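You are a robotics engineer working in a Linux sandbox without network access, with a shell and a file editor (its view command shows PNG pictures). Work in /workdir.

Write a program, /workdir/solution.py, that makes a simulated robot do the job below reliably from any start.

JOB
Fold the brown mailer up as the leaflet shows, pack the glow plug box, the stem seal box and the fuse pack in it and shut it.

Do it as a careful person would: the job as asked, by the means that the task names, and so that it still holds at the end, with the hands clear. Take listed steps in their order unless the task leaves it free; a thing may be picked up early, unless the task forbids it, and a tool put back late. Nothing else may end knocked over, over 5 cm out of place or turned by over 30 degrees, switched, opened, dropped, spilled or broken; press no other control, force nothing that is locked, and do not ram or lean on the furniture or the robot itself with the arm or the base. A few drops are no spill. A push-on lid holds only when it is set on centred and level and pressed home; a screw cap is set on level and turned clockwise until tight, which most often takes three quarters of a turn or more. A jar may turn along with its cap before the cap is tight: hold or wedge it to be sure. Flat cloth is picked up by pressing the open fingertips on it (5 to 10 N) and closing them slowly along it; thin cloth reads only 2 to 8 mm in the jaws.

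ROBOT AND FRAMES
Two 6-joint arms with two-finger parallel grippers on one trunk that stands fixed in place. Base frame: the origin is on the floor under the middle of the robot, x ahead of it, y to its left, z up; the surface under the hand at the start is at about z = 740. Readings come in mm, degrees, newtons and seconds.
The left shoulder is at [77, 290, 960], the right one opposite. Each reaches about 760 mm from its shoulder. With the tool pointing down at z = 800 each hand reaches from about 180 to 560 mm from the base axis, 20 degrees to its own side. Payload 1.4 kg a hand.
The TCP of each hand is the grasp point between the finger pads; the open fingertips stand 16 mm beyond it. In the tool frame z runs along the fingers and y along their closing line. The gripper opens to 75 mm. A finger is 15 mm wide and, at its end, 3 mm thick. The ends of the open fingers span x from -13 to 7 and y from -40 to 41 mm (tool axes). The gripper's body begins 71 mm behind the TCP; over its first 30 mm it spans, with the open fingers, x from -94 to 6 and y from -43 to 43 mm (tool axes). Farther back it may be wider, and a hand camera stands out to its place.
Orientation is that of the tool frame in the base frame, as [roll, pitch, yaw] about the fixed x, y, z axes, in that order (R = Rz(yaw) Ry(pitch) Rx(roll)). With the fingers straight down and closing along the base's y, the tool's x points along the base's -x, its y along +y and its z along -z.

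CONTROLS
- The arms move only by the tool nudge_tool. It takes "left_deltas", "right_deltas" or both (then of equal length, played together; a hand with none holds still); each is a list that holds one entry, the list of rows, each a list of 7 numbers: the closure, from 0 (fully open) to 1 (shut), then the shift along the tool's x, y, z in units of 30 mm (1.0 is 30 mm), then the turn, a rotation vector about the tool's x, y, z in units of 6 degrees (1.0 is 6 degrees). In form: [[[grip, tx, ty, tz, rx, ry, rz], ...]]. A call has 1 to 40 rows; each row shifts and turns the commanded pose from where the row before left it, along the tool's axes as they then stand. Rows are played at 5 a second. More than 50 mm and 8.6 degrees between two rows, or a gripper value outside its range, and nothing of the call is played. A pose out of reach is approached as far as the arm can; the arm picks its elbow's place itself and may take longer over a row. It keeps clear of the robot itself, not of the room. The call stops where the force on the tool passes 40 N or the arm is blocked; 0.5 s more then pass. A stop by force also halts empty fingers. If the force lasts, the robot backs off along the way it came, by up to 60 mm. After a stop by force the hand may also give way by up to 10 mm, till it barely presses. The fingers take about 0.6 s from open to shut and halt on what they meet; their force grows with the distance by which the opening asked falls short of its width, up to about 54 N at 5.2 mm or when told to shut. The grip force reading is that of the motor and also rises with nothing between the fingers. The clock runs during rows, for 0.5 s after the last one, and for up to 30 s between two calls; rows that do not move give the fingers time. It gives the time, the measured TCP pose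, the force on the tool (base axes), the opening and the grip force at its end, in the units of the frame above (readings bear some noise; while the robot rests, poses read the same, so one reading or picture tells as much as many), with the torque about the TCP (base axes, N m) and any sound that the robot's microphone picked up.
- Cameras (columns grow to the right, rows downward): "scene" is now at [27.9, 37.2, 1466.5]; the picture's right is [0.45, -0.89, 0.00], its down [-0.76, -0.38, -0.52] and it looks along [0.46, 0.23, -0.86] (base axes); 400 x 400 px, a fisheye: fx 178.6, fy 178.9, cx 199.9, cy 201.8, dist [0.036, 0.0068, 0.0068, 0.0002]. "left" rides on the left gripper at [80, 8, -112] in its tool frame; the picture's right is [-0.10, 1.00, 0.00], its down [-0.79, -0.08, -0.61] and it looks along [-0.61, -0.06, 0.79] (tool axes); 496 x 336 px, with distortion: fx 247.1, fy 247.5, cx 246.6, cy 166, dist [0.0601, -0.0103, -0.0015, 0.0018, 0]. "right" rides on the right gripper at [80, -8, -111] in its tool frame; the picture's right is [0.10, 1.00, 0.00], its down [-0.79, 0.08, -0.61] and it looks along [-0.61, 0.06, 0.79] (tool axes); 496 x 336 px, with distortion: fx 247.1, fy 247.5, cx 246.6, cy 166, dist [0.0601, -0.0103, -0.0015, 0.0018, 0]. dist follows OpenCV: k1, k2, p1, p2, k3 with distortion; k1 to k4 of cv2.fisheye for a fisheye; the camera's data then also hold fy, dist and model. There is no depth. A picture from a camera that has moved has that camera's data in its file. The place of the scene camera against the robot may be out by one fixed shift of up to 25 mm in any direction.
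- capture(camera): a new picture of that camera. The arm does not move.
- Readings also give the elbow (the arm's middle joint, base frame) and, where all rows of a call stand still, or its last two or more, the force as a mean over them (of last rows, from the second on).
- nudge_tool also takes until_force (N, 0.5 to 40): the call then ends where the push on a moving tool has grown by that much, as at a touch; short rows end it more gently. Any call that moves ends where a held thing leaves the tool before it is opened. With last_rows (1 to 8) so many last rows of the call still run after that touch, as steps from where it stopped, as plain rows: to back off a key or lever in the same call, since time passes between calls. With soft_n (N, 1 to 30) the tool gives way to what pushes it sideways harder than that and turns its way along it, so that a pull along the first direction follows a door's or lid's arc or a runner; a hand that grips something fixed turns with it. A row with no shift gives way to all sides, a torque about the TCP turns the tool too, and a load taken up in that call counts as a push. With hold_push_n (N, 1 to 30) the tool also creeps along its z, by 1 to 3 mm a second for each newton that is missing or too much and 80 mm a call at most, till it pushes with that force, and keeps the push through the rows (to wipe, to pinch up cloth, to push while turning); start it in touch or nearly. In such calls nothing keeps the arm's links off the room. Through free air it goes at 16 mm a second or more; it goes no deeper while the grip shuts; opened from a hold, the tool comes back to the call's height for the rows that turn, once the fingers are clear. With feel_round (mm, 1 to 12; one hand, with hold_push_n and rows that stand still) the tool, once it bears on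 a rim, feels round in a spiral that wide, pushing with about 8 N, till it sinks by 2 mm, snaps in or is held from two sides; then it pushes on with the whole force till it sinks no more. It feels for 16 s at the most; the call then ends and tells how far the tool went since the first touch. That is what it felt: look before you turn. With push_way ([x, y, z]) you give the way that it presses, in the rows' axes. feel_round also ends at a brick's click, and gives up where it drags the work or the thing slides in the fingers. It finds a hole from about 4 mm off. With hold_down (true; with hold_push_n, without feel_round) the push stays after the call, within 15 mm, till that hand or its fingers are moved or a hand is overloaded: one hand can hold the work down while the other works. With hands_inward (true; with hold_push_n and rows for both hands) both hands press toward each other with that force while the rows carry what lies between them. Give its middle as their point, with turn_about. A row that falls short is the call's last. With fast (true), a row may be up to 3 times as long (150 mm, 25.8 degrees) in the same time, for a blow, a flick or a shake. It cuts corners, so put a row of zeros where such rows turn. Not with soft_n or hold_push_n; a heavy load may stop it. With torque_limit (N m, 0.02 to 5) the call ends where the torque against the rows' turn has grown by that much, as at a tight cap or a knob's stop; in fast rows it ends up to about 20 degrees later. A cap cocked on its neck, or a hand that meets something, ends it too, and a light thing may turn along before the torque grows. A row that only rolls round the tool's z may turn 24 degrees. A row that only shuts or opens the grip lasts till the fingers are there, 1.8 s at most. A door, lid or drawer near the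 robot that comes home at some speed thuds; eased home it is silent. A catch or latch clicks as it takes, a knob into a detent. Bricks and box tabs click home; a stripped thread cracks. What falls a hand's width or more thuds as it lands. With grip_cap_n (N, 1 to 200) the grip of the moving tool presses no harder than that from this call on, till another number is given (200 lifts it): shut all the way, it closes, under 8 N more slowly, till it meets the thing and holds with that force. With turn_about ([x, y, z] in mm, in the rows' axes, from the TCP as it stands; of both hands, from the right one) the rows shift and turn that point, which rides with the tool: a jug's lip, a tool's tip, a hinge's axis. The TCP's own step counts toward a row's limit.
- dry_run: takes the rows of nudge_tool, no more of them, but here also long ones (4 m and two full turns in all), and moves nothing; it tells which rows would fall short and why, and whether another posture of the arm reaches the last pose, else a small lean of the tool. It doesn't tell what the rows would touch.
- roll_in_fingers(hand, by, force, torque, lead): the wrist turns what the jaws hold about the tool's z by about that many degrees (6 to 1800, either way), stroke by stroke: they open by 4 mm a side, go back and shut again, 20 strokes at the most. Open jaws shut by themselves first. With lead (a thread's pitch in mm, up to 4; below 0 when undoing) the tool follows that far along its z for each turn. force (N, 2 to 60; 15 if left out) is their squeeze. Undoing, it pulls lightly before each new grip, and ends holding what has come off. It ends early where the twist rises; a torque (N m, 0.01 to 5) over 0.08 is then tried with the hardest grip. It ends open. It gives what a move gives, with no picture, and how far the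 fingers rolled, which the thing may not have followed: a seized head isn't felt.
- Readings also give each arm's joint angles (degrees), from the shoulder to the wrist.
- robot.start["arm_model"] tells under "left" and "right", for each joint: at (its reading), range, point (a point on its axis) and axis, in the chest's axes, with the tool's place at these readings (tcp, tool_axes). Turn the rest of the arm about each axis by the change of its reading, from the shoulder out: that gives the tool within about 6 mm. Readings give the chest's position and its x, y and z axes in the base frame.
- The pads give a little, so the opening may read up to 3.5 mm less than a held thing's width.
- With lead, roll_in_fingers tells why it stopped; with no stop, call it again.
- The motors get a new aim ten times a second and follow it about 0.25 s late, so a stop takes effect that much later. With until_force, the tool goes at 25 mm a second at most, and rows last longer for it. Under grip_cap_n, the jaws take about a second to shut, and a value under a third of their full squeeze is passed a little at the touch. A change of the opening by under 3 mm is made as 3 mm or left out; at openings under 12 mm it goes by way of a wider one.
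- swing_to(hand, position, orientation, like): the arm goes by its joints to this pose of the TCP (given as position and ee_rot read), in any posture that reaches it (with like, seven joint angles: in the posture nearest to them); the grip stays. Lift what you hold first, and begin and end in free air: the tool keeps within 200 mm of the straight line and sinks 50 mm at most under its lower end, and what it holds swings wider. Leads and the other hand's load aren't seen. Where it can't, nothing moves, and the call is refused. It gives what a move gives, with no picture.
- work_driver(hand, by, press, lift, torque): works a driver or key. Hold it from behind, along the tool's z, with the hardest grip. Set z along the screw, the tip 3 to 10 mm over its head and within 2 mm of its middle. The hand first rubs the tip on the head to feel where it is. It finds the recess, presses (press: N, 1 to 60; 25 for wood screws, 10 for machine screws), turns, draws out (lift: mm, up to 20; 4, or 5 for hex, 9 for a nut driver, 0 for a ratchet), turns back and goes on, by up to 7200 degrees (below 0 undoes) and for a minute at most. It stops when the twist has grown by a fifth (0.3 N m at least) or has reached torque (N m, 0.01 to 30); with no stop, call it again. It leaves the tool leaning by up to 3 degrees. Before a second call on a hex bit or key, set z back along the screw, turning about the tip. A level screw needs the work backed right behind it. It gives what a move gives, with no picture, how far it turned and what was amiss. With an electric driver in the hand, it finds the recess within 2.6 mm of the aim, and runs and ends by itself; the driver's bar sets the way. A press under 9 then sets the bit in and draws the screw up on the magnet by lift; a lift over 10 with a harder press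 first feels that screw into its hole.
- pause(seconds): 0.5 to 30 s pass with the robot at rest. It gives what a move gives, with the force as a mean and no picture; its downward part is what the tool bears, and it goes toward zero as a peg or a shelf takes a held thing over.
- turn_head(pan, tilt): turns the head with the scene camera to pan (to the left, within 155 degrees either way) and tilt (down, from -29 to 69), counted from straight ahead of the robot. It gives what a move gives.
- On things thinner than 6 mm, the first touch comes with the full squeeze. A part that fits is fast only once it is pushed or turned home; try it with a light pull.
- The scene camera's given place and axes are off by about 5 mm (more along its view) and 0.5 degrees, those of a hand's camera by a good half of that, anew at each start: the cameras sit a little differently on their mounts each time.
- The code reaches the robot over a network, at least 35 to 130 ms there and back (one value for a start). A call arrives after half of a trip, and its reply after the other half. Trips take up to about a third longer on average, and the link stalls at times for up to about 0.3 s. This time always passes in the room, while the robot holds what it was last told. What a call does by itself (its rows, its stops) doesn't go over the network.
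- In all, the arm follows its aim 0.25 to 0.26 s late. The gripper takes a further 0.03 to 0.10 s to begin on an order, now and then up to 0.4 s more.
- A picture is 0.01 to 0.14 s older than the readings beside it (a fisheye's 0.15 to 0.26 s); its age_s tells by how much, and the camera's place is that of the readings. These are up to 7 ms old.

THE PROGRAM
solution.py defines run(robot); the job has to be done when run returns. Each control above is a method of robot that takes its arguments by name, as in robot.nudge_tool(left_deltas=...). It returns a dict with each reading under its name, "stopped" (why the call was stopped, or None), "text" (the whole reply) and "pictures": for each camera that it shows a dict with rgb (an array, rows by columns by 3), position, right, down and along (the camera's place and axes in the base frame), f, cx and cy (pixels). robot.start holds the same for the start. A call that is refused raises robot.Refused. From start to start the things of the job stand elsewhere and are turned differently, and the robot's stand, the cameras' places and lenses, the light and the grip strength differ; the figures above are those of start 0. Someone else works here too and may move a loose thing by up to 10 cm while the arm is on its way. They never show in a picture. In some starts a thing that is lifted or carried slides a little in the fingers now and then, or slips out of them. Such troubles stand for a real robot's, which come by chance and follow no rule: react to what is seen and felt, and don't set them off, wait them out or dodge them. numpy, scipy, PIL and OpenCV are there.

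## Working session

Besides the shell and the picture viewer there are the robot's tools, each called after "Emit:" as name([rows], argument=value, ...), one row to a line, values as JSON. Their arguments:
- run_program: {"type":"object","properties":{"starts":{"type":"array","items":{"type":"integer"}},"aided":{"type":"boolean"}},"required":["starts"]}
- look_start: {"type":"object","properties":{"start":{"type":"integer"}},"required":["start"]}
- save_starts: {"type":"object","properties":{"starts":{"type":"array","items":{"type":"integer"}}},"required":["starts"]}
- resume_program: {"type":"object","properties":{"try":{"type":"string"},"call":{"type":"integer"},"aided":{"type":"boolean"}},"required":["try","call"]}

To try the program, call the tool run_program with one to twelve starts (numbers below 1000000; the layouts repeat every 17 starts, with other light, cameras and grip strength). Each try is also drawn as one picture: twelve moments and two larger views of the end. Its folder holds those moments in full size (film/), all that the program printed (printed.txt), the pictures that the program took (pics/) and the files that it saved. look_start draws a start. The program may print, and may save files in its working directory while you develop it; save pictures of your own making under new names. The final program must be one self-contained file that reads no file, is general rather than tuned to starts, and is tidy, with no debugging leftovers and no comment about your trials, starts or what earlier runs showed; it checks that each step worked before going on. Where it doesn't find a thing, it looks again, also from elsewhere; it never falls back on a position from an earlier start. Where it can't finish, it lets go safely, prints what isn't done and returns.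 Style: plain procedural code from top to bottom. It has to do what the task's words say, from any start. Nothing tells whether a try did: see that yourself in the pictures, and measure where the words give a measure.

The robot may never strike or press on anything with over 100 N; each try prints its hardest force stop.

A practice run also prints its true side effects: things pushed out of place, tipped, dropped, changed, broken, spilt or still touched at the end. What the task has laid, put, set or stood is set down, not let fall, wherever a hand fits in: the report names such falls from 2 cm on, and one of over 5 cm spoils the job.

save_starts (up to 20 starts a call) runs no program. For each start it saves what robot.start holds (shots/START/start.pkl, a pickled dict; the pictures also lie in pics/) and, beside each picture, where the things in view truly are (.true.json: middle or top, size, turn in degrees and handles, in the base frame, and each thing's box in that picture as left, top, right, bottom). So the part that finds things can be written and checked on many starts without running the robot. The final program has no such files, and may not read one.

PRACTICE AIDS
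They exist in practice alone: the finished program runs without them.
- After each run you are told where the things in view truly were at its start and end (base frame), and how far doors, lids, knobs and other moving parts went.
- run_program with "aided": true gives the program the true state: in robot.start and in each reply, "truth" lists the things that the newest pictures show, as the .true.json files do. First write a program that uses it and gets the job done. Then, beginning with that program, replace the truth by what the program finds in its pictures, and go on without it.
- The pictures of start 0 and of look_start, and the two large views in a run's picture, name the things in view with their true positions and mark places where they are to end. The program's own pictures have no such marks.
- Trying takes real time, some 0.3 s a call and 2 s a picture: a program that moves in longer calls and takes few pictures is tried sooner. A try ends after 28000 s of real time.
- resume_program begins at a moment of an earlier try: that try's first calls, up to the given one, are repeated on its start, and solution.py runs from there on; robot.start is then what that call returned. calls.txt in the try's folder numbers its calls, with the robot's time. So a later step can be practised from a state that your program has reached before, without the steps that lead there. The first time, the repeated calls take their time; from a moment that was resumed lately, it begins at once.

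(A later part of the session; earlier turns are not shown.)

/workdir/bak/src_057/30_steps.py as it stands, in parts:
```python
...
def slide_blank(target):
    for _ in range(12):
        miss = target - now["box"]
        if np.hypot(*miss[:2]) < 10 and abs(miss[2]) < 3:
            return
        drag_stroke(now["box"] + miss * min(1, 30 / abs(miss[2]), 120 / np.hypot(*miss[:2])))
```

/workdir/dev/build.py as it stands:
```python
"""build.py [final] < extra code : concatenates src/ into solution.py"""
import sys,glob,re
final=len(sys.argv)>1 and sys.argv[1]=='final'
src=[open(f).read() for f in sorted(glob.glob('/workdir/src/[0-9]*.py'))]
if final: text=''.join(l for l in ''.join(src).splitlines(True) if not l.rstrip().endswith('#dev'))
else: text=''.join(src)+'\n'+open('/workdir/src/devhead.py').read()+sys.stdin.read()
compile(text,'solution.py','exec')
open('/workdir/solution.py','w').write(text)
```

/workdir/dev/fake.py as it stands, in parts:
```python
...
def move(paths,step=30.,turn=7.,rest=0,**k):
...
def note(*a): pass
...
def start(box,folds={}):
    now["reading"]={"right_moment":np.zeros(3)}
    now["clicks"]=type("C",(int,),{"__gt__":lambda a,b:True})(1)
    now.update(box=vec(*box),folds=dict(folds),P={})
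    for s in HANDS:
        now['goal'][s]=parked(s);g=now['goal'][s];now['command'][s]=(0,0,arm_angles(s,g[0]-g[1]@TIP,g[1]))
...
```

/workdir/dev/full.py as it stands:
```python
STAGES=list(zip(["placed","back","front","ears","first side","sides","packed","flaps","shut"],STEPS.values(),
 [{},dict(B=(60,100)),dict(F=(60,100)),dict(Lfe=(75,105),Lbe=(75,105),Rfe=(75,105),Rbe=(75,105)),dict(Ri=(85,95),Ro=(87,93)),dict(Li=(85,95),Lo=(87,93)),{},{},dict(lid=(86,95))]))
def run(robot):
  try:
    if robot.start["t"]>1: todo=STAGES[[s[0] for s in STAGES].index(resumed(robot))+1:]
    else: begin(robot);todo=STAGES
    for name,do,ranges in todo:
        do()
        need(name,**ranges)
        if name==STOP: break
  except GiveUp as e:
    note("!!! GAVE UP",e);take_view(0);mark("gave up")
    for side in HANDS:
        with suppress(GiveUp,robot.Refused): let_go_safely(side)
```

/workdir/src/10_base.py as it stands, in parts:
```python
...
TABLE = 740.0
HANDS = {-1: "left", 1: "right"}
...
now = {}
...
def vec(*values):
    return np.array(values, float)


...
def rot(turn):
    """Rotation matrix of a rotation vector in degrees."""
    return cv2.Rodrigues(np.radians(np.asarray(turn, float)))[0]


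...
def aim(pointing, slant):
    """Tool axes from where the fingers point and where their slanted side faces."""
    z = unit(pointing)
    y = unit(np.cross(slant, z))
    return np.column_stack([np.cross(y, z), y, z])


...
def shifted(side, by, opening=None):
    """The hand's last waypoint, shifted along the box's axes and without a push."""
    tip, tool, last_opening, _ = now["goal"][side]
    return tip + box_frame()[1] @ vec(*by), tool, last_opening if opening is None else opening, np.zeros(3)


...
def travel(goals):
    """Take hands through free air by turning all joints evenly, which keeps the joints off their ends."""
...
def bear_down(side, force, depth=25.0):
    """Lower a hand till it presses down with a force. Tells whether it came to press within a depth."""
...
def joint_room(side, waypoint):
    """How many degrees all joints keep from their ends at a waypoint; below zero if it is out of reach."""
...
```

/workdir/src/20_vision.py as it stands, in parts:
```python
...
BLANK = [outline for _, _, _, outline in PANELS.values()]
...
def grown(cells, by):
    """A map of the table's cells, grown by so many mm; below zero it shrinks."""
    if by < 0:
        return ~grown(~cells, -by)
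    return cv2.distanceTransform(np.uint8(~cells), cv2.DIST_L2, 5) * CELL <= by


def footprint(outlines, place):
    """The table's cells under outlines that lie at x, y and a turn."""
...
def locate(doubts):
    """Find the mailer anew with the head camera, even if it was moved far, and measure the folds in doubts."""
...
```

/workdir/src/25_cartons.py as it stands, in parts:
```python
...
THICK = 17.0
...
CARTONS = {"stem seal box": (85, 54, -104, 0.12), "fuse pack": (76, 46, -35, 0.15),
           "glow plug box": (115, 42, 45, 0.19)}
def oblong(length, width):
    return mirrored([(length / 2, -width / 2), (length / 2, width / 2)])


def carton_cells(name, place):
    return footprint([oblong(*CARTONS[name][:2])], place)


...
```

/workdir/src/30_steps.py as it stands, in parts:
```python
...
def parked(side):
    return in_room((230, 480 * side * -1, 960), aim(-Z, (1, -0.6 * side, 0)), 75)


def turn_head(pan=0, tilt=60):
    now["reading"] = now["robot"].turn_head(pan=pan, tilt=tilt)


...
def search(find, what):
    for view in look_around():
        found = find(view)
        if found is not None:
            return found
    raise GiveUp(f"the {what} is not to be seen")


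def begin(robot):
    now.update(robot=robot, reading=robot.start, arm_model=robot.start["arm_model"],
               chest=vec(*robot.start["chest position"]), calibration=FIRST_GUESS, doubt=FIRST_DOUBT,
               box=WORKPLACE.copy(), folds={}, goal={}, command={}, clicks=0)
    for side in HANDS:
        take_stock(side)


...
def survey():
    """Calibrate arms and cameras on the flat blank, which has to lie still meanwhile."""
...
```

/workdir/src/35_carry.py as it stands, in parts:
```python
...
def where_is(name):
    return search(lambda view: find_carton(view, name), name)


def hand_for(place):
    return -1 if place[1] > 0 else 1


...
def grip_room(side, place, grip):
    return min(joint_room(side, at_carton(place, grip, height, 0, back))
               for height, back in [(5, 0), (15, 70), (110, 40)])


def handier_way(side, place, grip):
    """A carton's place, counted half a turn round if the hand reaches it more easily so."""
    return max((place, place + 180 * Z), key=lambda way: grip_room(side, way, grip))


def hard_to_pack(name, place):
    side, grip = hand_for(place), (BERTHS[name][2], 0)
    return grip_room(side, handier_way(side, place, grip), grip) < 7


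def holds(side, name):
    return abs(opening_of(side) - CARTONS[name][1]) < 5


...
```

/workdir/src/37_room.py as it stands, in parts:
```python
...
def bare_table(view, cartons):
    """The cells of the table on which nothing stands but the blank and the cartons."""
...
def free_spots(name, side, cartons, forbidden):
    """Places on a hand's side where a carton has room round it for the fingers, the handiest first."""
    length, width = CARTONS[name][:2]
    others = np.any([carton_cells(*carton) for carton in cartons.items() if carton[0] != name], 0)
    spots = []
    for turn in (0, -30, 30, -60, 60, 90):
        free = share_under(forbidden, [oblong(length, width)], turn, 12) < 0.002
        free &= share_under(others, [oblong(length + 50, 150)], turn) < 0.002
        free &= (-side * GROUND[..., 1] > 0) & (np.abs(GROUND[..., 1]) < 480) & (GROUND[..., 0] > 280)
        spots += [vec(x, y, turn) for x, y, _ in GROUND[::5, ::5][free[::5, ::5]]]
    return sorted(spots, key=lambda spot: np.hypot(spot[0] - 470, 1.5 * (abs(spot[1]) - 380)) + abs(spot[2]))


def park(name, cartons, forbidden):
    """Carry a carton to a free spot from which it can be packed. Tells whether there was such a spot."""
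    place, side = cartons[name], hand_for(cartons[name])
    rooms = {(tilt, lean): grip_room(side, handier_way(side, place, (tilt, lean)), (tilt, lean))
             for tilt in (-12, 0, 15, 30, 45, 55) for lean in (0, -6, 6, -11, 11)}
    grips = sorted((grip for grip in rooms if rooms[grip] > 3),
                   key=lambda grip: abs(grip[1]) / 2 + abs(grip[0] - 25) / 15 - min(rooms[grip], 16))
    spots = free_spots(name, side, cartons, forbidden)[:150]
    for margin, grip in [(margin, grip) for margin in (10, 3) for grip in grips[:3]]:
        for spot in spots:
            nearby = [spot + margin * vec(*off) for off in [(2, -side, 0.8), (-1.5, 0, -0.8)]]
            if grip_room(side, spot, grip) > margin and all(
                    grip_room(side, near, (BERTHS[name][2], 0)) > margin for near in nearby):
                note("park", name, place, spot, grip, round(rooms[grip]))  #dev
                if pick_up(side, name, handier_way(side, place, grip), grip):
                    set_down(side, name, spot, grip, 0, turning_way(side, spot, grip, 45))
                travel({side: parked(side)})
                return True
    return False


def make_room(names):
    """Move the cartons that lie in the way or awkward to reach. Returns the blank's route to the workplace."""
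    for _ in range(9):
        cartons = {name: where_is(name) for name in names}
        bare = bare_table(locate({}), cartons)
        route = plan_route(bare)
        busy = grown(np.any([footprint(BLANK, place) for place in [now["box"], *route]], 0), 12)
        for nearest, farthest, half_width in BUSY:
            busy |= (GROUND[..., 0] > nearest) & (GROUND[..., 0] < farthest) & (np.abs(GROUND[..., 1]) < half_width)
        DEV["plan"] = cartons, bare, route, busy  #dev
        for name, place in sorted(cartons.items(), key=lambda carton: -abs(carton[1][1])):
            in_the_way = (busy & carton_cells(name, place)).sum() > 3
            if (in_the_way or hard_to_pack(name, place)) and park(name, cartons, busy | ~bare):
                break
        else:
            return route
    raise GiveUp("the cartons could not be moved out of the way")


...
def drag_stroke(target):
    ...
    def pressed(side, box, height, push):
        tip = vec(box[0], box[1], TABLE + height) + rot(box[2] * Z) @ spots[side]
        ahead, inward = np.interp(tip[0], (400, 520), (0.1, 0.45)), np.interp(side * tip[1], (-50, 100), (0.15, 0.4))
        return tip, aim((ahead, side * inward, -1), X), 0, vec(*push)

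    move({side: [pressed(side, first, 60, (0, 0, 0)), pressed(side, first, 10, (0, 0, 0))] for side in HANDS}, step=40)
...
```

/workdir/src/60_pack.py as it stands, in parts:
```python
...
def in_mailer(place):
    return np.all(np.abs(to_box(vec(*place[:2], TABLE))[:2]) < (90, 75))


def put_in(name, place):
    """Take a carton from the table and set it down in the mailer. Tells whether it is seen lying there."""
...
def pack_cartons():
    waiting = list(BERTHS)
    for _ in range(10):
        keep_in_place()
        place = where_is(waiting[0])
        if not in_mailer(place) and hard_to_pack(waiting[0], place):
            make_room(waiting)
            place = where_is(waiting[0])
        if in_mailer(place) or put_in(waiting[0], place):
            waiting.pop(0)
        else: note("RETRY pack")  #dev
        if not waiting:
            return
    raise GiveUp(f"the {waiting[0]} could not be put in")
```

```bash
cd /workdir && grep -n "def \|^[A-Z_]* =" src/20_vision.py; grep -n "def keep_in_place" -A14 src/*.py; grep -n "def footprint" -A12 src/20_vision.py;  grep -n "def share_under" -A12 src/20_vision.py; grep -n "def grown" -A8 src/20_vision.py; grep -n "def locate" -A22 src/20_vision.py
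```

```text
5:def mirrored(half):
9:def arc(x, y, radius, first, last):
13:def blank_panels():
39:def rim_points():
53:PANELS = blank_panels()
54:BLANK = [outline for _, _, _, outline in PANELS.values()]
58:def panel_frames(folds, box=(0, 0, 0), height=0.0):
70:def on_panel(name, point, folds):
76:def on_panels(frames, numbers, points):
83:def project(picture, camera, points):
100:def given_camera(picture):
105:def mounted_camera(view, calibration):
112:def true_camera(view, calibration):
121:def take_view(side):
133:def colours(picture):
140:def sample(image, pixels):
146:def card_edges(picture):
175:def silhouette(picture, camera, frames):
198:def fit_outline(views, state, guess, spread, reaches, also=None):
231:def fingertip_pixels(views):
246:def fingertip_points(view):
250:def calibrate(views):
259:    def fingertip_misses(values):
263:    def state(values):
277:ARM_GUESS = [0, -0.4, 1.25, -0.3, 0, 0] + [0] * 6 + [1, 0, -3.8]
278:ARM_DOUBT = [0.4, 0.1, 0.15, 2.5, 2, 2.5] + [3] * 3 + [0.4] * 3 + [1.2, 1.2, 0.8]
279:FIRST_GUESS = vec(*ARM_GUESS, *ARM_GUESS, 0, 0, 0, 0, 0, 0)
280:FIRST_DOUBT = np.diag(vec(*ARM_DOUBT, *ARM_DOUBT, 15, 15, 15, 0.7, 0.7, 0.7) ** 2)
283:CELL = 4.0
284:GROUND = np.stack(np.meshgrid(np.arange(0, 950, CELL), np.arange(-700, 700, CELL), [TABLE], indexing="ij"), -1)[:, :, 0]
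287:def on_table(view, image, height=0.0):
293:def grown(cells, by):
300:def footprint(outlines, place):
309:def share_under(cells, outlines, turn, margin=0.0):
315:def card_pixels(picture):
320:def find_blank(view):
331:def mailer_pixels(view, folds, box):
340:def climb(gain, place, steps):
347:def measure(views, doubts, slack=(15, 15, 5), reaches=(25, 18, 12, 8, 5, 4, 3)):
352:    def state(values):
362:def locate(doubts):
367:    def gain(box):
378:def sticks_out(view, folds):
src/50_sides.py:290:def keep_in_place():
src/50_sides.py-291-    """Slide the folded mailer back to its place if it has been shifted."""
src/50_sides.py-292-    locate({})
src/50_sides.py-293-    miss = now["box"] - FAR_PLACE
src/50_sides.py-294-    if np.hypot(*miss[:2]) > 12 or abs(miss[2]) > 3:
src/50_sides.py-295-        note("RETRY place", now["box"])  #dev
src/50_sides.py-296-        look_closely({})
src/50_sides.py-297-        travel({-1: parked(-1)})
src/50_sides.py-298-        hold_front(1, FAR_PLACE, 58, 22)
src/50_sides.py-299-        release_front(1)
src/50_sides.py-300-        locate({})
300:def footprint(outlines, place):
301-    """The table's cells under outlines that lie at x, y and a turn."""
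302-    cells = np.zeros(GROUND.shape[:2], np.uint8)
303-    for outline in outlines:
304-        corners = np.array(outline) @ rot(place[2] * Z)[:2, :2].T + place[:2] - GROUND[0, 0, :2]
305-        cv2.fillPoly(cells, [np.int32(np.round(corners / CELL))[:, ::-1]], 1)
306-    return cells > 0
307-
308-
309-def share_under(cells, outlines, turn, margin=0.0):
310-    """For outlines laid on each cell of the table at a turn: the share of them that lies on marked cells."""
311-    shape = np.float32(grown(footprint(outlines, vec(*GROUND[100, 100, :2], turn)), margin)[:201, :201])
312-    return cv2.filter2D(np.float32(cells), -1, shape / shape.sum(), borderType=cv2.BORDER_REPLICATE)
309:def share_under(cells, outlines, turn, margin=0.0):
310-    """For outlines laid on each cell of the table at a turn: the share of them that lies on marked cells."""
311-    shape = np.float32(grown(footprint(outlines, vec(*GROUND[100, 100, :2], turn)), margin)[:201, :201])
312-    return cv2.filter2D(np.float32(cells), -1, shape / shape.sum(), borderType=cv2.BORDER_REPLICATE)
313-
314-
315-def card_pixels(picture):
316-    warm, purple, light = colours(picture)
317-    return (warm > 0.085) & (warm < 0.32) & (np.abs(purple + 0.02) < 0.06) & (light > 60)
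318-
319-
320-def find_blank(view):
321-    """The flat blank's place and turn, from the brown cells of the table; None if it isn't seen."""
293:def grown(cells, by):
294-    """A map of the table's cells, grown by so many mm; below zero it shrinks."""
295-    if by < 0:
296-        return ~grown(~cells, -by)
297-    return cv2.distanceTransform(np.uint8(~cells), cv2.DIST_L2, 5) * CELL <= by
298-
299-
300-def footprint(outlines, place):
301-    """The table's cells under outlines that lie at x, y and a turn."""
362:def locate(doubts):
363-    """Find the mailer anew with the head camera, even if it was moved far, and measure the folds in doubts."""
364-    view = take_view(0)
365-    card = card_pixels(view["picture"])
366-
367-    def gain(box):
368-        return np.sum(2 * card[mailer_pixels(view, now["folds"], box)] - 1)
369-
370-    found = climb(gain, now["box"], (32, 32, 16, 16, 16, 8, 8, 4))
371-    if gain(found) > 1.15 * gain(now["box"]):
372-        note("moved", now["box"], found)  #dev
373-        now["box"] = found
374-    measure([view], doubts)
375-    return view
376-
377-
378-def sticks_out(view, folds):
379-    """The share of brown in that part of a view which the mailer would cover only if it had these other folds."""
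380-    expected = cv2.dilate(np.uint8(mailer_pixels(view, now["folds"], now["box"])), np.ones((9, 9))) > 0
381-    beyond = mailer_pixels(view, {**now["folds"], **folds}, now["box"]) & ~expected
382-    return np.sum(card_pixels(view["picture"]) & beyond) / (beyond.sum() + 30)
```

```bash
cd /workdir && python3 - <<'E'
import re
p='src/35_carry.py';s=open(p).read()
s=s.replace('''def holds(side, name):''','''def grips_for(side, place):
    """The grips with which a hand reaches a carton, the handiest first."""
    rooms = {(tilt, lean): grip_room(side, handier_way(side, place, (tilt, lean)), (tilt, lean))
             for tilt in (-12, 0, 15, 30, 45, 55) for lean in (0, -6, 6, -11, 11)}
    return sorted((grip for grip in rooms if rooms[grip] > 3),
                  key=lambda grip: abs(grip[1]) / 2 + abs(grip[0] - 25) / 15 - min(rooms[grip], 16))


def under_others(name, cartons):
    """The table's cells under all cartons but one."""
    return np.any([carton_cells(other, place) & (other != name) for other, place in cartons.items()], 0)


def crowded(name, cartons):
    """Whether another carton lies where the open fingers have to come down."""
    return (footprint([oblong(36, 90)], cartons[name]) & under_others(name, cartons)).any()


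def holds(side, name):''')
open(p,'w').write(s)
p='src/37_room.py';s=open(p).read()
s=s.replace('''    others = np.any([carton_cells(*carton) for carton in cartons.items() if carton[0] != name], 0)
    spots = []
''','''    others, spots = under_others(name, cartons), []
''')
s=s.replace('''    rooms = {(tilt, lean): grip_room(side, handier_way(side, place, (tilt, lean)), (tilt, lean))
             for tilt in (-12, 0, 15, 30, 45, 55) for lean in (0, -6, 6, -11, 11)}
    grips = sorted((grip for grip in rooms if rooms[grip] > 3),
                   key=lambda grip: abs(grip[1]) / 2 + abs(grip[0] - 25) / 15 - min(rooms[grip], 16))
    spots = free_spots(name, side, cartons, forbidden)[:150]
''','''    grips, spots = grips_for(side, place), free_spots(name, side, cartons, forbidden)[:150]
''')
s=s.replace('''note("park", name, place, spot, grip, round(rooms[grip]))''','''note("park", name, place, spot, grip)''')
s=s.replace('''def make_room(names):''','''def fingertip_at(side, tip, push=(0, 0, 0)):
    """A waypoint in the base frame for the shut fingers, from above and leaning as the arm needs it there."""
    ahead = np.interp(tip[0], (200, 280, 400, 520), (-0.35, 0.1, 0.1, 0.45))
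    inward = np.interp(side * tip[1], (-550, -400, -50, 100), (-0.2, 0.15, 0.15, 0.4))
    return vec(*tip), aim((ahead, side * inward, -1), X), 0, vec(*push)


def slide_carton(name, cartons, forbidden):
    """Press a fingertip on a carton that the jaws cannot take where it lies, and slide it into the open."""
    place, side, others = cartons[name], hand_for(cartons[name]), under_others(name, cartons)

    def drawback(way):
        halfway, last = (carton_cells(name, place + length * way) for length in (30, 60))
        x, y, _ = place + 60 * way
        clash = ((halfway | last) & (forbidden | others)).sum() + (grown(last, 30) & others).sum() / 3
        return clash + np.hypot(x - 400, abs(y) - 380) / 10

    way = min((rot(heading * Z) @ X for heading in range(0, 360, 20)), key=drawback)
    top = vec(*place[:2], TABLE + THICK)
    note("slide", name, place, way * 60)  #dev
    travel({side: fingertip_at(side, top + 100 * Z)})
    move({side: fingertip_at(side, top + 10 * Z)}, step=20, rest=1)
    bear_down(side, 8, 20)
    move({side: fingertip_at(side, now["goal"][side][0] + 60 * way, 3 * way)}, step=8, rest=1)
    move({side: shifted(side, 100 * Z)}, step=20)
    travel({side: parked(side)})


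def make_room(names):''')
s=s.replace('''    for _ in range(9):
        cartons = {name''','''    for _ in range(12):
        cartons = {name''')
s=s.replace('''            in_the_way = (busy & carton_cells(name, place)).sum() > 3
            if (in_the_way or hard_to_pack(name, place)) and park(name, cartons, busy | ~bare):
                break
''','''            misplaced = (busy & carton_cells(name, place)).sum() > 3 or hard_to_pack(name, place)
            if crowded(name, cartons) or misplaced and not grips_for(hand_for(place), place):
                slide_carton(name, cartons, footprint(BLANK, now["box"]) | ~bare)
                break
            if misplaced and park(name, cartons, busy | ~bare):
                break
''')
s=s.replace('''        tip = vec(box[0], box[1], TABLE + height) + rot(box[2] * Z) @ spots[side]
        ahead, inward = np.interp(tip[0], (400, 520), (0.1, 0.45)), np.interp(side * tip[1], (-50, 100), (0.15, 0.4))
        return tip, aim((ahead, side * inward, -1), X), 0, vec(*push)
''','''        return fingertip_at(side, vec(box[0], box[1], TABLE + height) + rot(box[2] * Z) @ spots[side], push)
''')
open(p,'w').write(s)
p='src/60_pack.py';s=open(p).read()
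s=s.replace('''        place = where_is(waiting[0])
        if not in_mailer(place) and hard_to_pack(waiting[0], place):
            make_room(waiting)
            place = where_is(waiting[0])
        if in_mailer(place) or put_in(waiting[0], place):
''','''        cartons = {name: where_is(name) for name in waiting}
        name, place = waiting[0], cartons[waiting[0]]
        if not in_mailer(place) and (hard_to_pack(name, place) or crowded(name, cartons)):
            make_room(waiting)
            place = where_is(name)
        if in_mailer(place) or put_in(name, place):
''')
open(p,'w').write(s)
E
cat > dev/treach.py <<'E'
import fake,S,sys,time
from fake import *
start((356,0,-103))
print('    ',*[f'{y:5d}' for y in range(0,-640,-60)])
for x in (175,190,210,240,270,300,350,400,450,500,550,600,650):
    print(f'{x:4d}',*[f'{min(round(joint_room(1,fingertip_at(1,vec(x,y,TABLE+h)))) for h in (15,117)):5d}' for y in range(0,-640,-60)])
print('no grip for headings (count of 6)')
from multiprocessing import Pool
def f(a): return sum(not grips_for(1,vec(*a,t)) for t in range(0,180,30))
ys=range(0,-640,-120);xs=(190,220,250,280,450,520,580,640)
R=Pool(4).map(f,[(x,y) for x in xs for y in ys])
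print('    ',*[f'{y:5d}' for y in ys])
for i,x in enumerate(xs): print(f'{x:4d}',*[f'{v:5d}' for v in R[i*len(ys):(i+1)*len(ys)]])
E
cd dev && time python3 treach.py
```

```text
         0   -60  -120  -180  -240  -300  -360  -420  -480  -540  -600
 175    37    33    32    30    27    25    24    24    29    35    35
 190    36    32    31    29    27    25    23    24    27    33    34
 210    36    32    32    30    28    26    24    24    28    33    34
 240    40    37    37    36    33    31    30    29    33    38    38
 270    46    43    44    37    34    35    37    36    39    44    44
 300    47    44    45    41    38    38    39    38    41    46    45
 350    43    41    43    43    42    40    38    36    38    42    41
 400    37    36    38    39    39    37    35    32    34    37    35
 450    41    41    44    46    46    44    41    39    40    43    39
 500    46    47    50    52    52    51    48    46    46    48    44
 550    35    43    48    51    51    50    47    44    44    45    32
 600   -87     9    31    40    42    41    37    30    24    13    -6
 650   -81   -87   -85    -7     5     7   -87   -87   -87   -86   -81
no grip for headings (count of 6)
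         0  -120  -240  -360  -480  -600
 190     5     5     5     5     0     0
 220     1     0     0     0     0     0
 250     0     0     0     0     0     0
 280     0     0     0     0     0     0
 450     0     0     0     0     0     0
 520     0     0     0     0     0     0
 580     1     0     0     0     0     1
 640     2     1     1     0     2     2
real	5m16.141s
user	10m23.366s
sys	0m0.129s
```

```bash
cd /workdir && sed -i 's/np.interp(tip\[0\], (200, 280, 400, 520), (-0.35, 0.1, 0.1, 0.45))/np.interp(tip[0], (200, 280, 400, 520, 650), (-0.35, 0.1, 0.1, 0.45, 1.0))/' src/37_room.py && cd dev && sed -i '/no grip for headings/,$d' treach.py && python3 treach.py | tail -4; cd ..; python3 - <<'E'
import glob,json
import numpy as np
P={}
for f in glob.glob('/workdir/shots/*/pics/*scene*.true.json')+glob.glob('/workdir/shots/*/*scene*.true.json'):
    d=json.load(open(f)); d=d if isinstance(d,list) else d.get('things',d.get('truth'))
    for t in d:
        if t['name'] in('fuse pack','stem seal box','glow plug box'): P.setdefault(t['name'],set()).add(tuple(round(v) for v in t['centre'][:2]))
for k,v in P.items(): a=np.array(list(v)); print(k,len(a),a.min(0),a.max(0))
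E
grep -n "capture" runs/078_start578010/calls.txt | tr '\n' ';' | cut -c1-1500; ls runs/078_start578010/pics | grep png | tr '\n' ' '
```

```text
 500    46    47    50    52    52    51    48    46    46    48    44
 550    48    54    59    61    62    61    58    55    55    55    46
 600    42    52    62    68    70    70    67    63    59    53    40
 650    30    43    54    61    63    64    61    56    51    44    28
glow plug box 16 [262 219] [562 499]
stem seal box 17 [ 257 -458] [ 613 -115]
fuse pack 17 [ 237 -514] [682 -41]
3:3 4.2 s capture;4:4 5.1 s capture;6:6 8.6 s capture;8:8 11.2 s capture;10:10 14.1 s capture;12:12 19.0 s capture;14:14 20.9 s capture;16:16 23.6 s capture;18:18 26.9 s capture;20:20 30.2 s capture;23:23 36.4 s capture;25:25 39.0 s capture;27:27 41.9 s capture;29:29 46.8 s capture;31:31 48.7 s capture;33:33 51.4 s capture;35:35 54.7 s capture;37:37 58.0 s capture;39:39 61.0 s capture;40:40 63.6 s capture;41:41 63.7 s capture;42:42 63.9 s capture;43:43 64.0 s capture;46:46 70.8 s capture;87:87 119.1 s capture;88:88 119.2 s capture;89:89 119.4 s capture;90:90 119.5 s capture;93:93 125.5 s capture;116:116 154.8 s capture;117:117 154.9 s capture;118:118 155.0 s capture;119:119 155.2 s capture;122:122 162.1 s capture;128:128 170.5 s capture;129:129 170.7 s capture;130:130 170.8 s capture;131:131 171.0 s capture;134:134 177.9 s capture;142:142 188.3 s capture;143:143 188.5 s capture;144:144 188.6 s capture;145:145 188.8 s capture;148:148 195.8 s capture;154:154 204.3 s capture;155:155 204.4 s capture;156:156 204.6 s capture;157:157 204.7 s capture;160:160 211.5 s capture;166:166 220.0 s capture;167:167 220.1 s capture;168:168 220.2 s capture;169:169 220.4 s capture;172:172 227.3 s capture;178:178 235.7 s capture;179:179 235.9 s capture;180:180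 236.0 s capture;181:181 236.1 s capture;184:184 243.0 s capture;191:191 252.6 s capture;192:192 252.7 s capture;193:193 252.8 s capture;194:194 253.0 s capture;197:197 260.1 s capture;
000_left.png 000_right.png 000_scene.png 003_scene.png 004_scene.png 006_left.png 009_left.png 011_left.png 014_left.png 016_left.png 018_left.png 021_left.png 023_left.png 027_right.png 030_right.png 032_right.png 035_right.png 037_right.png 039_right.png 042_right.png 044_right.png 047_scene.png 048_scene.png 049_scene.png 050_scene.png 051_scene.png 055_right.png 104_scene.png 105_scene.png 106_scene.png 107_scene.png 110_right.png 137_scene.png 138_scene.png 139_scene.png 140_scene.png 143_right.png 150_scene.png 151_scene.png 152_scene.png 153_scene.png 156_right.png 165_scene.png 166_scene.png 167_scene.png 168_scene.png 171_right.png 178_scene.png 179_scene.png 180_scene.png 181_scene.png 184_right.png 191_scene.png 192_scene.png 193_scene.png 194_scene.png 197_right.png 204_scene.png 205_scene.png 206_scene.png 207_scene.png 210_right.png 218_scene.png 219_scene.png 220_scene.png 221_scene.png 224_right.png 
```

```bash
cd /workdir && cat > dev/fresh.py <<'E'
def resumed(robot):
    robot.start.setdefault("arm_model", _pk.load(open('/workdir/shots/0/start.pkl','rb'))['arm_model'])
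    begin(robot); return "none"
STAGES.insert(0, ("none", None, {}))
E
(echo 'STOP="packed"'; cat dev/full.py dev/fresh.py) | python3 dev/build.py; ls runs | tail -3
```

```text
078_start850009
078_start867007
078_start884000
```

Emit:
resume_program(try="078_start867007", call=66, aided=true)

```text
start 867007: the program ran to its end; ended at 1253 s after 630 calls; force stops 0; side effects: none; picture: runs/079_start867007/film.png
truly, at the start (base frame, mm): brown mailer middle [347.0, 171.0, 741.0], turned -99.0 degrees; glow plug box middle [288.0, 499.0, 748.0], turned -134.0 degrees; brown mailer inside top [351.0, 171.0, 743.0], turned -99.0 degrees; stem seal box middle [424.0, -156.0, 748.0], turned 95.0 degrees; fuse pack middle [237.0, -204.0, 748.0], turned -105.0 degrees; brown mailer right wall top middle [317.0, -6.0, 741.0], turned to 0.0 degrees (shut 90.0, open 0.0); brown mailer left outer wall middle [370.0, 309.0, 741.0], turned to 0.0 degrees (shut 90.0, open 0.0); brown mailer right inner wall middle [311.0, -45.0, 741.0], turned to 0.0 degrees (shut 90.0, open 0.0); brown mailer right outer wall middle [324.0, 33.0, 741.0], turned to -0.0 degrees (shut 90.0, open 0.0); brown mailer left wall top middle [377.0, 349.0, 741.0], turned to 0.0 degrees (shut 90.0, open 0.0); brown mailer left front ear middle [273.0, 313.0, 741.0], turned to -0.0 degrees (shut 90.0, open 0.0); brown mailer right front ear middle [231.0, 61.0, 741.0], turned to -0.0 degrees (shut 90.0, open 0.0); brown mailer left inner wall middle [383.0, 387.0, 741.0], turned to 0.0 degrees (shut 90.0, open 0.0); brown mailer left back ear middle [463.0, 281.0, 741.0], turned to 0.0 degrees (shut 90.0, open 0.0); brown mailer front wall middle [251.0, 187.0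, 741.0], turned to 0.0 degrees (shut 90.0, open 0.0); brown mailer right back ear middle [421.0, 29.0, 741.0], turned to 0.0 degrees (shut 90.0, open 0.0)
truly, at the end (base frame, mm): brown mailer middle [422.0, 8.0, 741.0], turned -92.0 degrees; glow plug box middle [426.0, 5.0, 768.0], turned 86.0 degrees; brown mailer inside top [426.0, 7.0, 743.0], turned -92.0 degrees; stem seal box middle [424.0, 37.0, 751.0], turned -3.0 degrees; fuse pack middle [422.0, -28.0, 751.0], turned 178.0 degrees
truly, parts that move: brown mailer right wall top turns from 90 (shut) to 0 (open) degrees: 0 at the start, -0.1 to 99.3 on the way, 90.7 at the end; brown mailer left outer wall turns from 90 (shut) to 0 (open) degrees: 0 at the start, -0.8 to 90.3 on the way, 89.6 at the end; brown mailer right inner wall turns from 90 (shut) to 0 (open) degrees: 0 at the start, 0 to 112.7 on the way, 88.7 at the end; brown mailer right outer wall turns from 90 (shut) to 0 (open) degrees: -0 at the start, -0 to 90.3 on the way, 89.6 at the end; brown mailer left wall top turns from 90 (shut) to 0 (open) degrees: 0 at the start, -0.1 to 99.7 on the way, 92 at the end; brown mailer left front ear turns from 90 (shut) to 0 (open) degrees: -0 at the start, -0 to 165.3 on the way, 89.6 at the end; brown mailer right front ear turns from 90 (shut) to 0 (open) degrees: -0 at the start, -4.5 to 164.9 on the way, 89.6 at the end; brown mailer left inner wall turns from 90 (shut) to 0 (open) degrees: 0 at the start, 0 to 109 on the way, 87.5 at the end
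```

Emit:
resume_program(try="078_start578010", call=115, aided=true)

```text
start 578010: the program ran to its end; ended at 1468 s after 742 calls; force stops 0; side effects: none; picture: runs/080_start578010/film.png
truly, at the start (base frame, mm): brown mailer middle [370.0, -74.0, 741.0], turned 48.0 degrees; glow plug box middle [315.0, 425.0, 748.0], turned 154.0 degrees; brown mailer inside top [367.0, -71.0, 743.0], turned 48.0 degrees; stem seal box middle [257.0, -389.0, 748.0], turned 24.0 degrees; fuse pack middle [392.0, -339.0, 748.0], turned -46.0 degrees; brown mailer left front ear middle [356.0, -234.0, 741.0], turned to -0.0 degrees (shut 90.0, open 0.0); brown mailer left wall top middle [249.0, -208.0, 741.0], turned to 0.0 degrees (shut 90.0, open 0.0); brown mailer left outer wall middle [276.0, -178.0, 741.0], turned to 0.0 degrees (shut 90.0, open 0.0); brown mailer left inner wall middle [223.0, -237.0, 741.0], turned to 0.0 degrees (shut 90.0, open 0.0); brown mailer lid middle [226.0, 56.0, 741.0], turned to -0.0 degrees (shut 90.0, open 0.0); brown mailer back wall middle [297.0, -8.0, 741.0], turned to -0.0 degrees (shut 90.0, open 0.0); brown mailer right lid wing middle [306.0, 145.0, 741.0], turned to 0.0 degrees (shut 90.0, open 0.0); brown mailer right back ear middle [384.0, 85.0, 741.0], turned to 0.0 degrees (shut 90.0, open 0.0); brown mailer tuck flap middle [157.0, 119.0, 741.0], turned to -0.0 degrees (shut 90.0, open 0.0); brown mailer front wall middle [442.0, -140.0, 741.0], turned to 0.0 degrees (shut 90.0, open 0.0); brown mailer left back ear middle [213.0, -104.0, 741.0], turned to 0.0 degrees (shut 90.0, open 0.0)
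truly, at the end (base frame, mm): brown mailer middle [418.0, 8.0, 741.0], turned -94.0 degrees; glow plug box middle [422.0, 0.0, 768.0], turned 86.0 degrees; brown mailer inside top [422.0, 8.0, 743.0], turned -94.0 degrees; stem seal box middle [417.0, 35.0, 751.0], turned -4.0 degrees; fuse pack middle [416.0, -27.0, 751.0], turned -3.0 degrees
truly, parts that move: brown mailer left front ear turns from 90 (shut) to 0 (open) degrees: -0 at the start, -0 to 166.2 on the way, 89.5 at the end; brown mailer left wall top turns from 90 (shut) to 0 (open) degrees: 0 at the start, -0.1 to 99.6 on the way, 88.8 at the end; brown mailer left outer wall turns from 90 (shut) to 0 (open) degrees: 0 at the start, -1 to 90.3 on the way, 89.6 at the end; brown mailer left inner wall turns from 90 (shut) to 0 (open) degrees: 0 at the start, 0 to 109.5 on the way, 90.6 at the end; brown mailer lid turns from 90 (shut) to 0 (open) degrees: -0 at the start, -1.5 to -0 on the way, -0.1 at the end; brown mailer back wall turns from 90 (shut) to 0 (open) degrees: -0 at the start, -0 to 131.7 on the way, 89.4 at the end; brown mailer right lid wing turns from 90 (shut) to 0 (open) degrees: 0 at the start, 0 to 0.1 on the way, 0.1 at the end; brown mailer right back ear turns from 90 (shut) to 0 (open) degrees: 0 at the start, 0 to 167.5 on the way, 89.5 at the end
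```

```bash
cd /workdir; for r in 079_start867007 080_start578010; do echo "== $r"; grep -n "slide\b\|slide_cart\|^park\|^carton\|^held\|RETRY\|MARK\|!!!" runs/$r/log.txt | cut -c1-200 | head -40; done
```

```text
== 079_start867007
24:slide fuse pack [ 200.1 -254.5   80.8] [ 46.  -38.6   0. ]
25:184 slide_cart r[447. -76.  29.] e[ 3. -4.  2.] F[ 1.  0. -2.] o0  
26:196 slide_cart r[475. -23.  14.] e[ 0. -3.  1.] F[ 2. -1. -2.] o0  
27:198 slide_cart r[476. -19. 112.] e[ 1.  2. -1.] F[-1. -0.  2.] o0  
29:park fuse pack [ 246.2 -290.4   72. ] [ 500. -380.    0.] (30, 0)
31:carton fuse pack [ 244.2 -292.9   72.2] 0.85 0.98 [248.0, -292.0, 748.0] -108.0
36:held 45.3 -0.6223203634974652
49:park stem seal box [ 421.1 -156.1   99.8] [ 620. -380.    0.] (30, 0)
51:carton stem seal box [ 423.1 -159.1   96.5] 0.73 0.99 [424.0, -156.0, 748.0] 95.0
56:held 53.3 -0.5807234503936343
120:=== MARK placed t 430.4 (359,5,-103) own [ 357.    6. -103.]
144:=== MARK back t 524.3 (397,-2,-86) B=73 Rbe=11 own [398.  -1. -86.]
171:=== MARK front t 618.4 (373,-2,-92) F=74 B=70 Rbe=12 Rfe=4 own [372.  -2. -92.]
208:=== MARK ears t 780.8 (376,-1,-90) F=75 Lbe=83 Lfe=89 B=54 Rbe=90 Rfe=88 own [375.   0. -90.]
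239:=== MARK rolled t 891.4 (387,-3,-92) F=90 Lbe=91 Lfe=94 B=90 Rbe=90 Rfe=90 Ro=90 Rt=99 Ri=46 own [383.  -3. -91.]
275:=== MARK first side t 950.6 (393,-4,-89) F=90 Lbe=83 Lfe=89 B=88 Rbe=90 Rfe=90 Ro=90 Rt=91 Ri=89 own [392.  -3. -90.]
317:=== MARK sides t 1058.6 (421,9,-93) F=90 Lbe=90 Lfe=90 Li=88 Lo=90 Lt=92 B=89 Rbe=90 Rfe=90 Ro=90 Rt=91 Ri=89 own [420.   9. -93.]
320:carton stem seal box [ 621.9 -383.1   -0.2] 0.76 0.99 [625.0, -385.0, 748.0] -1.0
325:held 53.3 -0.9008853303314481
342:carton fuse pack [ 495.1 -381.4   -1. ] 0.82 0.99 [502.0, -384.0, 748.0] 180.0
347:held 45.3 -0.8784586308787538
364:carton glow plug box [284.3 497.3  45.8] 0.74 0.99 [288.0, 499.0, 748.0] -134.0
369:held 41.9 1.077184253323139
384:=== MARK packed t 1252.9 (422,8,-92) F=90 Lbe=90 Lfe=90 Li=88 Lo=90 Lt=92 B=89 Rbe=90 Rfe=90 Ro=90 Rt=91 Ri=89 own [421.   9. -93.]
== 080_start578010
24:slide fuse pack [ 467.  -402.4  163.8] [-46.   38.6   0. ]
25:222 slide_cart r[-175. -294.   35.] e[1. 2. 8.] F[-0.  0. -2.] o0  
26:231 slide_cart r[-179. -219.   21.] e[-1. 16.  3.] F[-1.  3.  2.] o0  
27:233 slide_cart r[-173. -234.  119.] e[5. 1. 2.] F[1. 0. 2.] o0  
29:slide fuse pack [ 462.  -399.1  164. ] [-46.   38.6   0. ]
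30:242 slide_cart r[-178. -286.   34.] e[-1.  4.  7.] F[-0. -0. -2.] o0  
31:256 slide_cart r[-174. -224.   15.] e[5. 6. 7.] F[-1.  4. -4.] o0  
32:257 slide_cart r[-174. -230.  109.] e[ 5. -1.  1.] F[-1.  0.  1.] o0  
34:park fuse pack [ 416.4 -353.7  163.5] [ 540. -460.    0.] (30, 0)
36:carton fuse pack [ 411.9 -350.2  339.8] 0.86 0.99 [420.0, -354.0, 748.0] -21.0
41:held 45.2 -0.01921229458855578
184:=== MARK placed t 561.3 (361,-10,-101) own [ 360.   -9. -101.]
196:RETRY peel
222:=== MARK back t 696.1 (404,-5,-86) B=72 Rbe=17 own [404.  -4. -86.]
259:=== MARK front t 806.5 (366,-1,-90) B=68 Rbe=17 Rfe=4 F=73 own [366.   1. -90.]
296:=== MARK ears t 966.2 (378,-2,-90) Lbe=84 Lfe=89 B=56 Rbe=88 Rfe=90 F=74 own [376.  -0. -90.]
326:=== MARK rolled t 1073.5 (381,3,-91) Lbe=95 Lfe=97 B=86 Rbe=90 Rfe=91 Ri=43 Ro=90 Rt=97 F=88 own [379.  -0. -90.]
362:=== MARK first side t 1133.7 (383,1,-89) Lbe=84 Lfe=84 B=88 Rbe=90 Rfe=90 Ri=91 Ro=90 Rt=89 F=90 own [382.   3. -90.]
411:=== MARK sides t 1251.4 (417,7,-94) Lbe=90 Lfe=90 Li=91 Lo=90 Lt=89 B=89 Rbe=90 Rfe=90 Ri=91 Ro=90 Rt=89 F=89 own [417.   7. -94.]
414:carton stem seal box [ 417.  -457.4   29.8] 0.79 0.98 [420.0, -460.0, 748.0] 30.0
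419:held 52.8 1.1173863426649857
436:carton fuse pack [ 542.9 -457.1   -1.2] 0.91 0.97 [548.0, -458.0, 748.0] -1.0
441:held 45.2 0.5430389857474437
458:carton glow plug box [311.8 423.3 334. ] 0.71 0.98 [315.0, 425.0, 748.0] 154.0
463:held 41.5 -0.9857138773971883
469:RETRY pack
472:carton glow plug box [368.6 425.4 334.5] 0.79 0.98 [371.0, 426.0, 748.0] 154.0
477:held 41.5 -1.441643084942143
492:=== MARK packed t 1468.3 (418,8,-94) Lbe=90 Lfe=90 Li=91 Lo=90 Lt=89 B=89 Rbe=90 Rfe=90 Ri=91 Ro=90 Rt=89 F=89 own [418.   9. -94.]
```

```bash
cd /workdir && sed -n 456,472p runs/080_start578010/log.txt | cut -c1-220; sed -n 184,200p runs/080_start578010/log.txt | cut -c1-200; cat src/37_room.py | sed -n '/def slide_carton/,/^def drag_spots/p'
```

```text
measured [417.8   8.8 -94.2] {}
1375 pick_up l[-411. -150.   84.] e[-0. -3.  1.] F[-1.  0. -1.] o75  
carton glow plug box [311.8 423.3 334. ] 0.71 0.98 [315.0, 425.0, 748.0] 154.0
1377 pick_up l[-404. -134.   16.] e[-0. -1.  1.] F[-1. -0. -2.] o75  
1389 pick_up l[-403. -134.   -0.] e[ 1. -1. -2.] F[-0.  0.  2.] o52  
1392 pick_up l[-404. -131.    1.] e[ 0.  1. -1.] F[ 2. -2. -0.] o42  
1393 pick_up l[-404. -132.   14.] e[-0.  1. -1.] F[-0. -0.  5.] o42  
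held 41.5 -0.9857138773971883
1394 set_down l[-405. -132.   42.] e[-1.  1. -3.] F[-1. -1.  4.] o42  
1396 set_down l[-409.  -78.   45.] e[-1.  1.  0.] F[ 1. -1. -1.] o33   !! stopped in row 4 (left hand): LEFT
1397 move r[ 502. -151.  218.] e[ 1. -0. -2.] F[-1. -1.  0.] o75 l[-408.  -76.   46.] e[-0.  2.  1.] F[ 1. -1. -0.] o15  
1399 set_down l[-409.  -76.   46.] e[-1.  2.  1.] F[-0. -0.  0.] o52  
1401 set_down l[-410.  -74.  113.] e[-1.  4. -2.] F[1. 0. 1.] o52  
RETRY pack
measured [418.    9.3 -94.3] {}
1409 pick_up l[-418.  -94.   83.] e[-2. -3.  1.] F[-1. -1. -2.] o75  
carton glow plug box [368.6 425.4 334.5] 0.79 0.98 [371.0, 426.0, 748.0] 154.0
=== MARK placed t 561.3 (361,-10,-101) own [ 360.   -9. -101.]
566 peel_ear r[153.  92.  54.] e[ 2. -5.  6.] F[-2.  3. -1.] o30 l[-9. 98. 49.] e[1. 1. 4.] F[ 0.  5. -0.] o0  
567 peel_ear r[151.  93.  12.] e[ 1. -4.  4.] F[-1. -1. -1.] o30 l[-9. 92. 12.] e[ 1. -5.  4.] F[ 0.  4. -1.] o0  
569 peel_ear r[151.  94.   7.] e[ 1. -3.  5.] F[-1.  0. -1.] o30 l[-11.  92.   0.] e[-1. -5. -3.] F[  4.   5. -12.] o0  
576 peel_ear r[137.  95.   3.] e[-5. -2.  2.] F[-11.   5.  -2.] o31  
edge [157.   97.   -1.8] [152.   95.3  -0. ]
580 peel_ear r[ 89. 102.  50.] e[-29.   5.   7.] F[1. 0. 2.] o30  box(362,-8,-101) Rbe=7
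582 peel_ear r[152.  94.  57.] e[-2. -3.  4.] F[ 2. -4.  0.] o30  
585 pinch_lift r[149. 108.  37.] e[ 2. -4.  4.] F[-0.  4. -2.] o56  
587 pinch_lift r[131. 106.  25.] e[11. -6.  0.] F[-7.  2. -2.] o56  Rbe=4
588 pinch_lift r[120. 108.  27.] e[-1. -4.  4.] F[-0.  2. -2.] o12  box(362,-4,-101) Rbe=7
590 pinch_lift r[120. 109.  26.] e[-1. -3.  3.] F[-0. -0. -1.] o0  
RETRY peel
592 take_flat_ r[121. 107.  24.] e[ 0. -5.  1.] F[ 0. -3. -0.] o30  
measured [ 361.3   -2.8 -100.7] {}
606 peel_ear r[154.  92.  51.] e[ 3. -5.  3.] F[-3.  3. -2.] o30 l[ -9. 101.  49.] e[1. 4. 4.] F[ 1.  5. -1.] o0  
608 peel_ear r[152.  94.  14.] e[ 1. -3.  5.] F[ 0.  1. -2.] o30 l[-10.  93.  13.] e[-0. -4.  5.] F[-1.  1. -1.] o0  
def slide_carton(name, cartons, forbidden):
    """Press a fingertip on a carton that the jaws cannot take where it lies, and slide it into the open."""
    place, side, others = cartons[name], hand_for(cartons[name]), under_others(name, cartons)

    def drawback(way):
        halfway, last = (carton_cells(name, place + length * way) for length in (30, 60))
        x, y, _ = place + 60 * way
        clash = ((halfway | last) & (forbidden | others)).sum() + (grown(last, 30) & others).sum() / 3
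        return clash + np.hypot(x - 400, abs(y) - 380) / 10

    way = min((rot(heading * Z) @ X for heading in range(0, 360, 20)), key=drawback)
    top = vec(*place[:2], TABLE + THICK)
    note("slide", name, place, way * 60)  #dev
    travel({side: fingertip_at(side, top + 100 * Z)})
    move({side: fingertip_at(side, top + 10 * Z)}, step=20, rest=1)
    bear_down(side, 8, 20)
    move({side: fingertip_at(side, now["goal"][side][0] + 60 * way, 3 * way)}, step=8, rest=1)
    move({side: shifted(side, 100 * Z)}, step=20)
    travel({side: parked(side)})


def make_room(names):
    """Move the cartons that lie in the way or awkward to reach. Returns the blank's route to the workplace."""
    for _ in range(12):
        cartons = {name: where_is(name) for name in names}
        bare = bare_table(locate({}), cartons)
        route = plan_route(bare)
        busy = grown(np.any([footprint(BLANK, place) for place in [now["box"], *route]], 0), 12)
        for nearest, farthest, half_width in BUSY:
            busy |= (GROUND[..., 0] > nearest) & (GROUND[..., 0] < farthest) & (np.abs(GROUND[..., 1]) < half_width)
        DEV["plan"] = cartons, bare, route, busy  #dev
        for name, place in sorted(cartons.items(), key=lambda carton: -abs(carton[1][1])):
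            misplaced = (busy & carton_cells(name, place)).sum() > 3 or hard_to_pack(name, place)
            if crowded(name, cartons) or misplaced and not grips_for(hand_for(place), place):
                slide_carton(name, cartons, footprint(BLANK, now["box"]) | ~bare)
                break
            if misplaced and park(name, cartons, busy | ~bare):
                break
        else:
            return route
    raise GiveUp("the cartons could not be moved out of the way")


def drag_spots(middle):
```

```bash
cd /workdir && python3 - <<'E'
p='src/37_room.py';s=open(p).read()
s=s.replace('''    bear_down(side, 8, 20)
    move({side: fingertip_at(side, now["goal"][side][0] + 60 * way, 3 * way)}, step=8, rest=1)
    move({side: shifted(side, 100 * Z)}, step=20)
''','''    for depth in (18, 5, 5):
        bear_down(side, 8, depth)
        move({side: fingertip_at(side, now["goal"][side][0] + 20 * way, 3 * way - 4 * Z)}, step=7, rest=1)
    move({side: shifted(side, 100 * Z)}, step=20)
''')
open(p,'w').write(s)
E
cat > dev/tslide.py <<'E'
def run(robot):
    begin(robot); turn_head()
    move({side: parked(side) for side in HANDS}, step=45, rest=2)
    now["box"] = search(find_blank, "flat mailer"); survey()
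    for name in [*CARTONS, *CARTONS]:
        cartons = {n: where_is(n) for n in CARTONS}
        bare = bare_table(locate({}), cartons)
        slide_carton(name, cartons, footprint(BLANK, now["box"]) | ~bare)
        note("RESULT", name, where_is(name) - cartons[name])
E
python3 dev/build.py < dev/tslide.py
```

```text
(no output)
```

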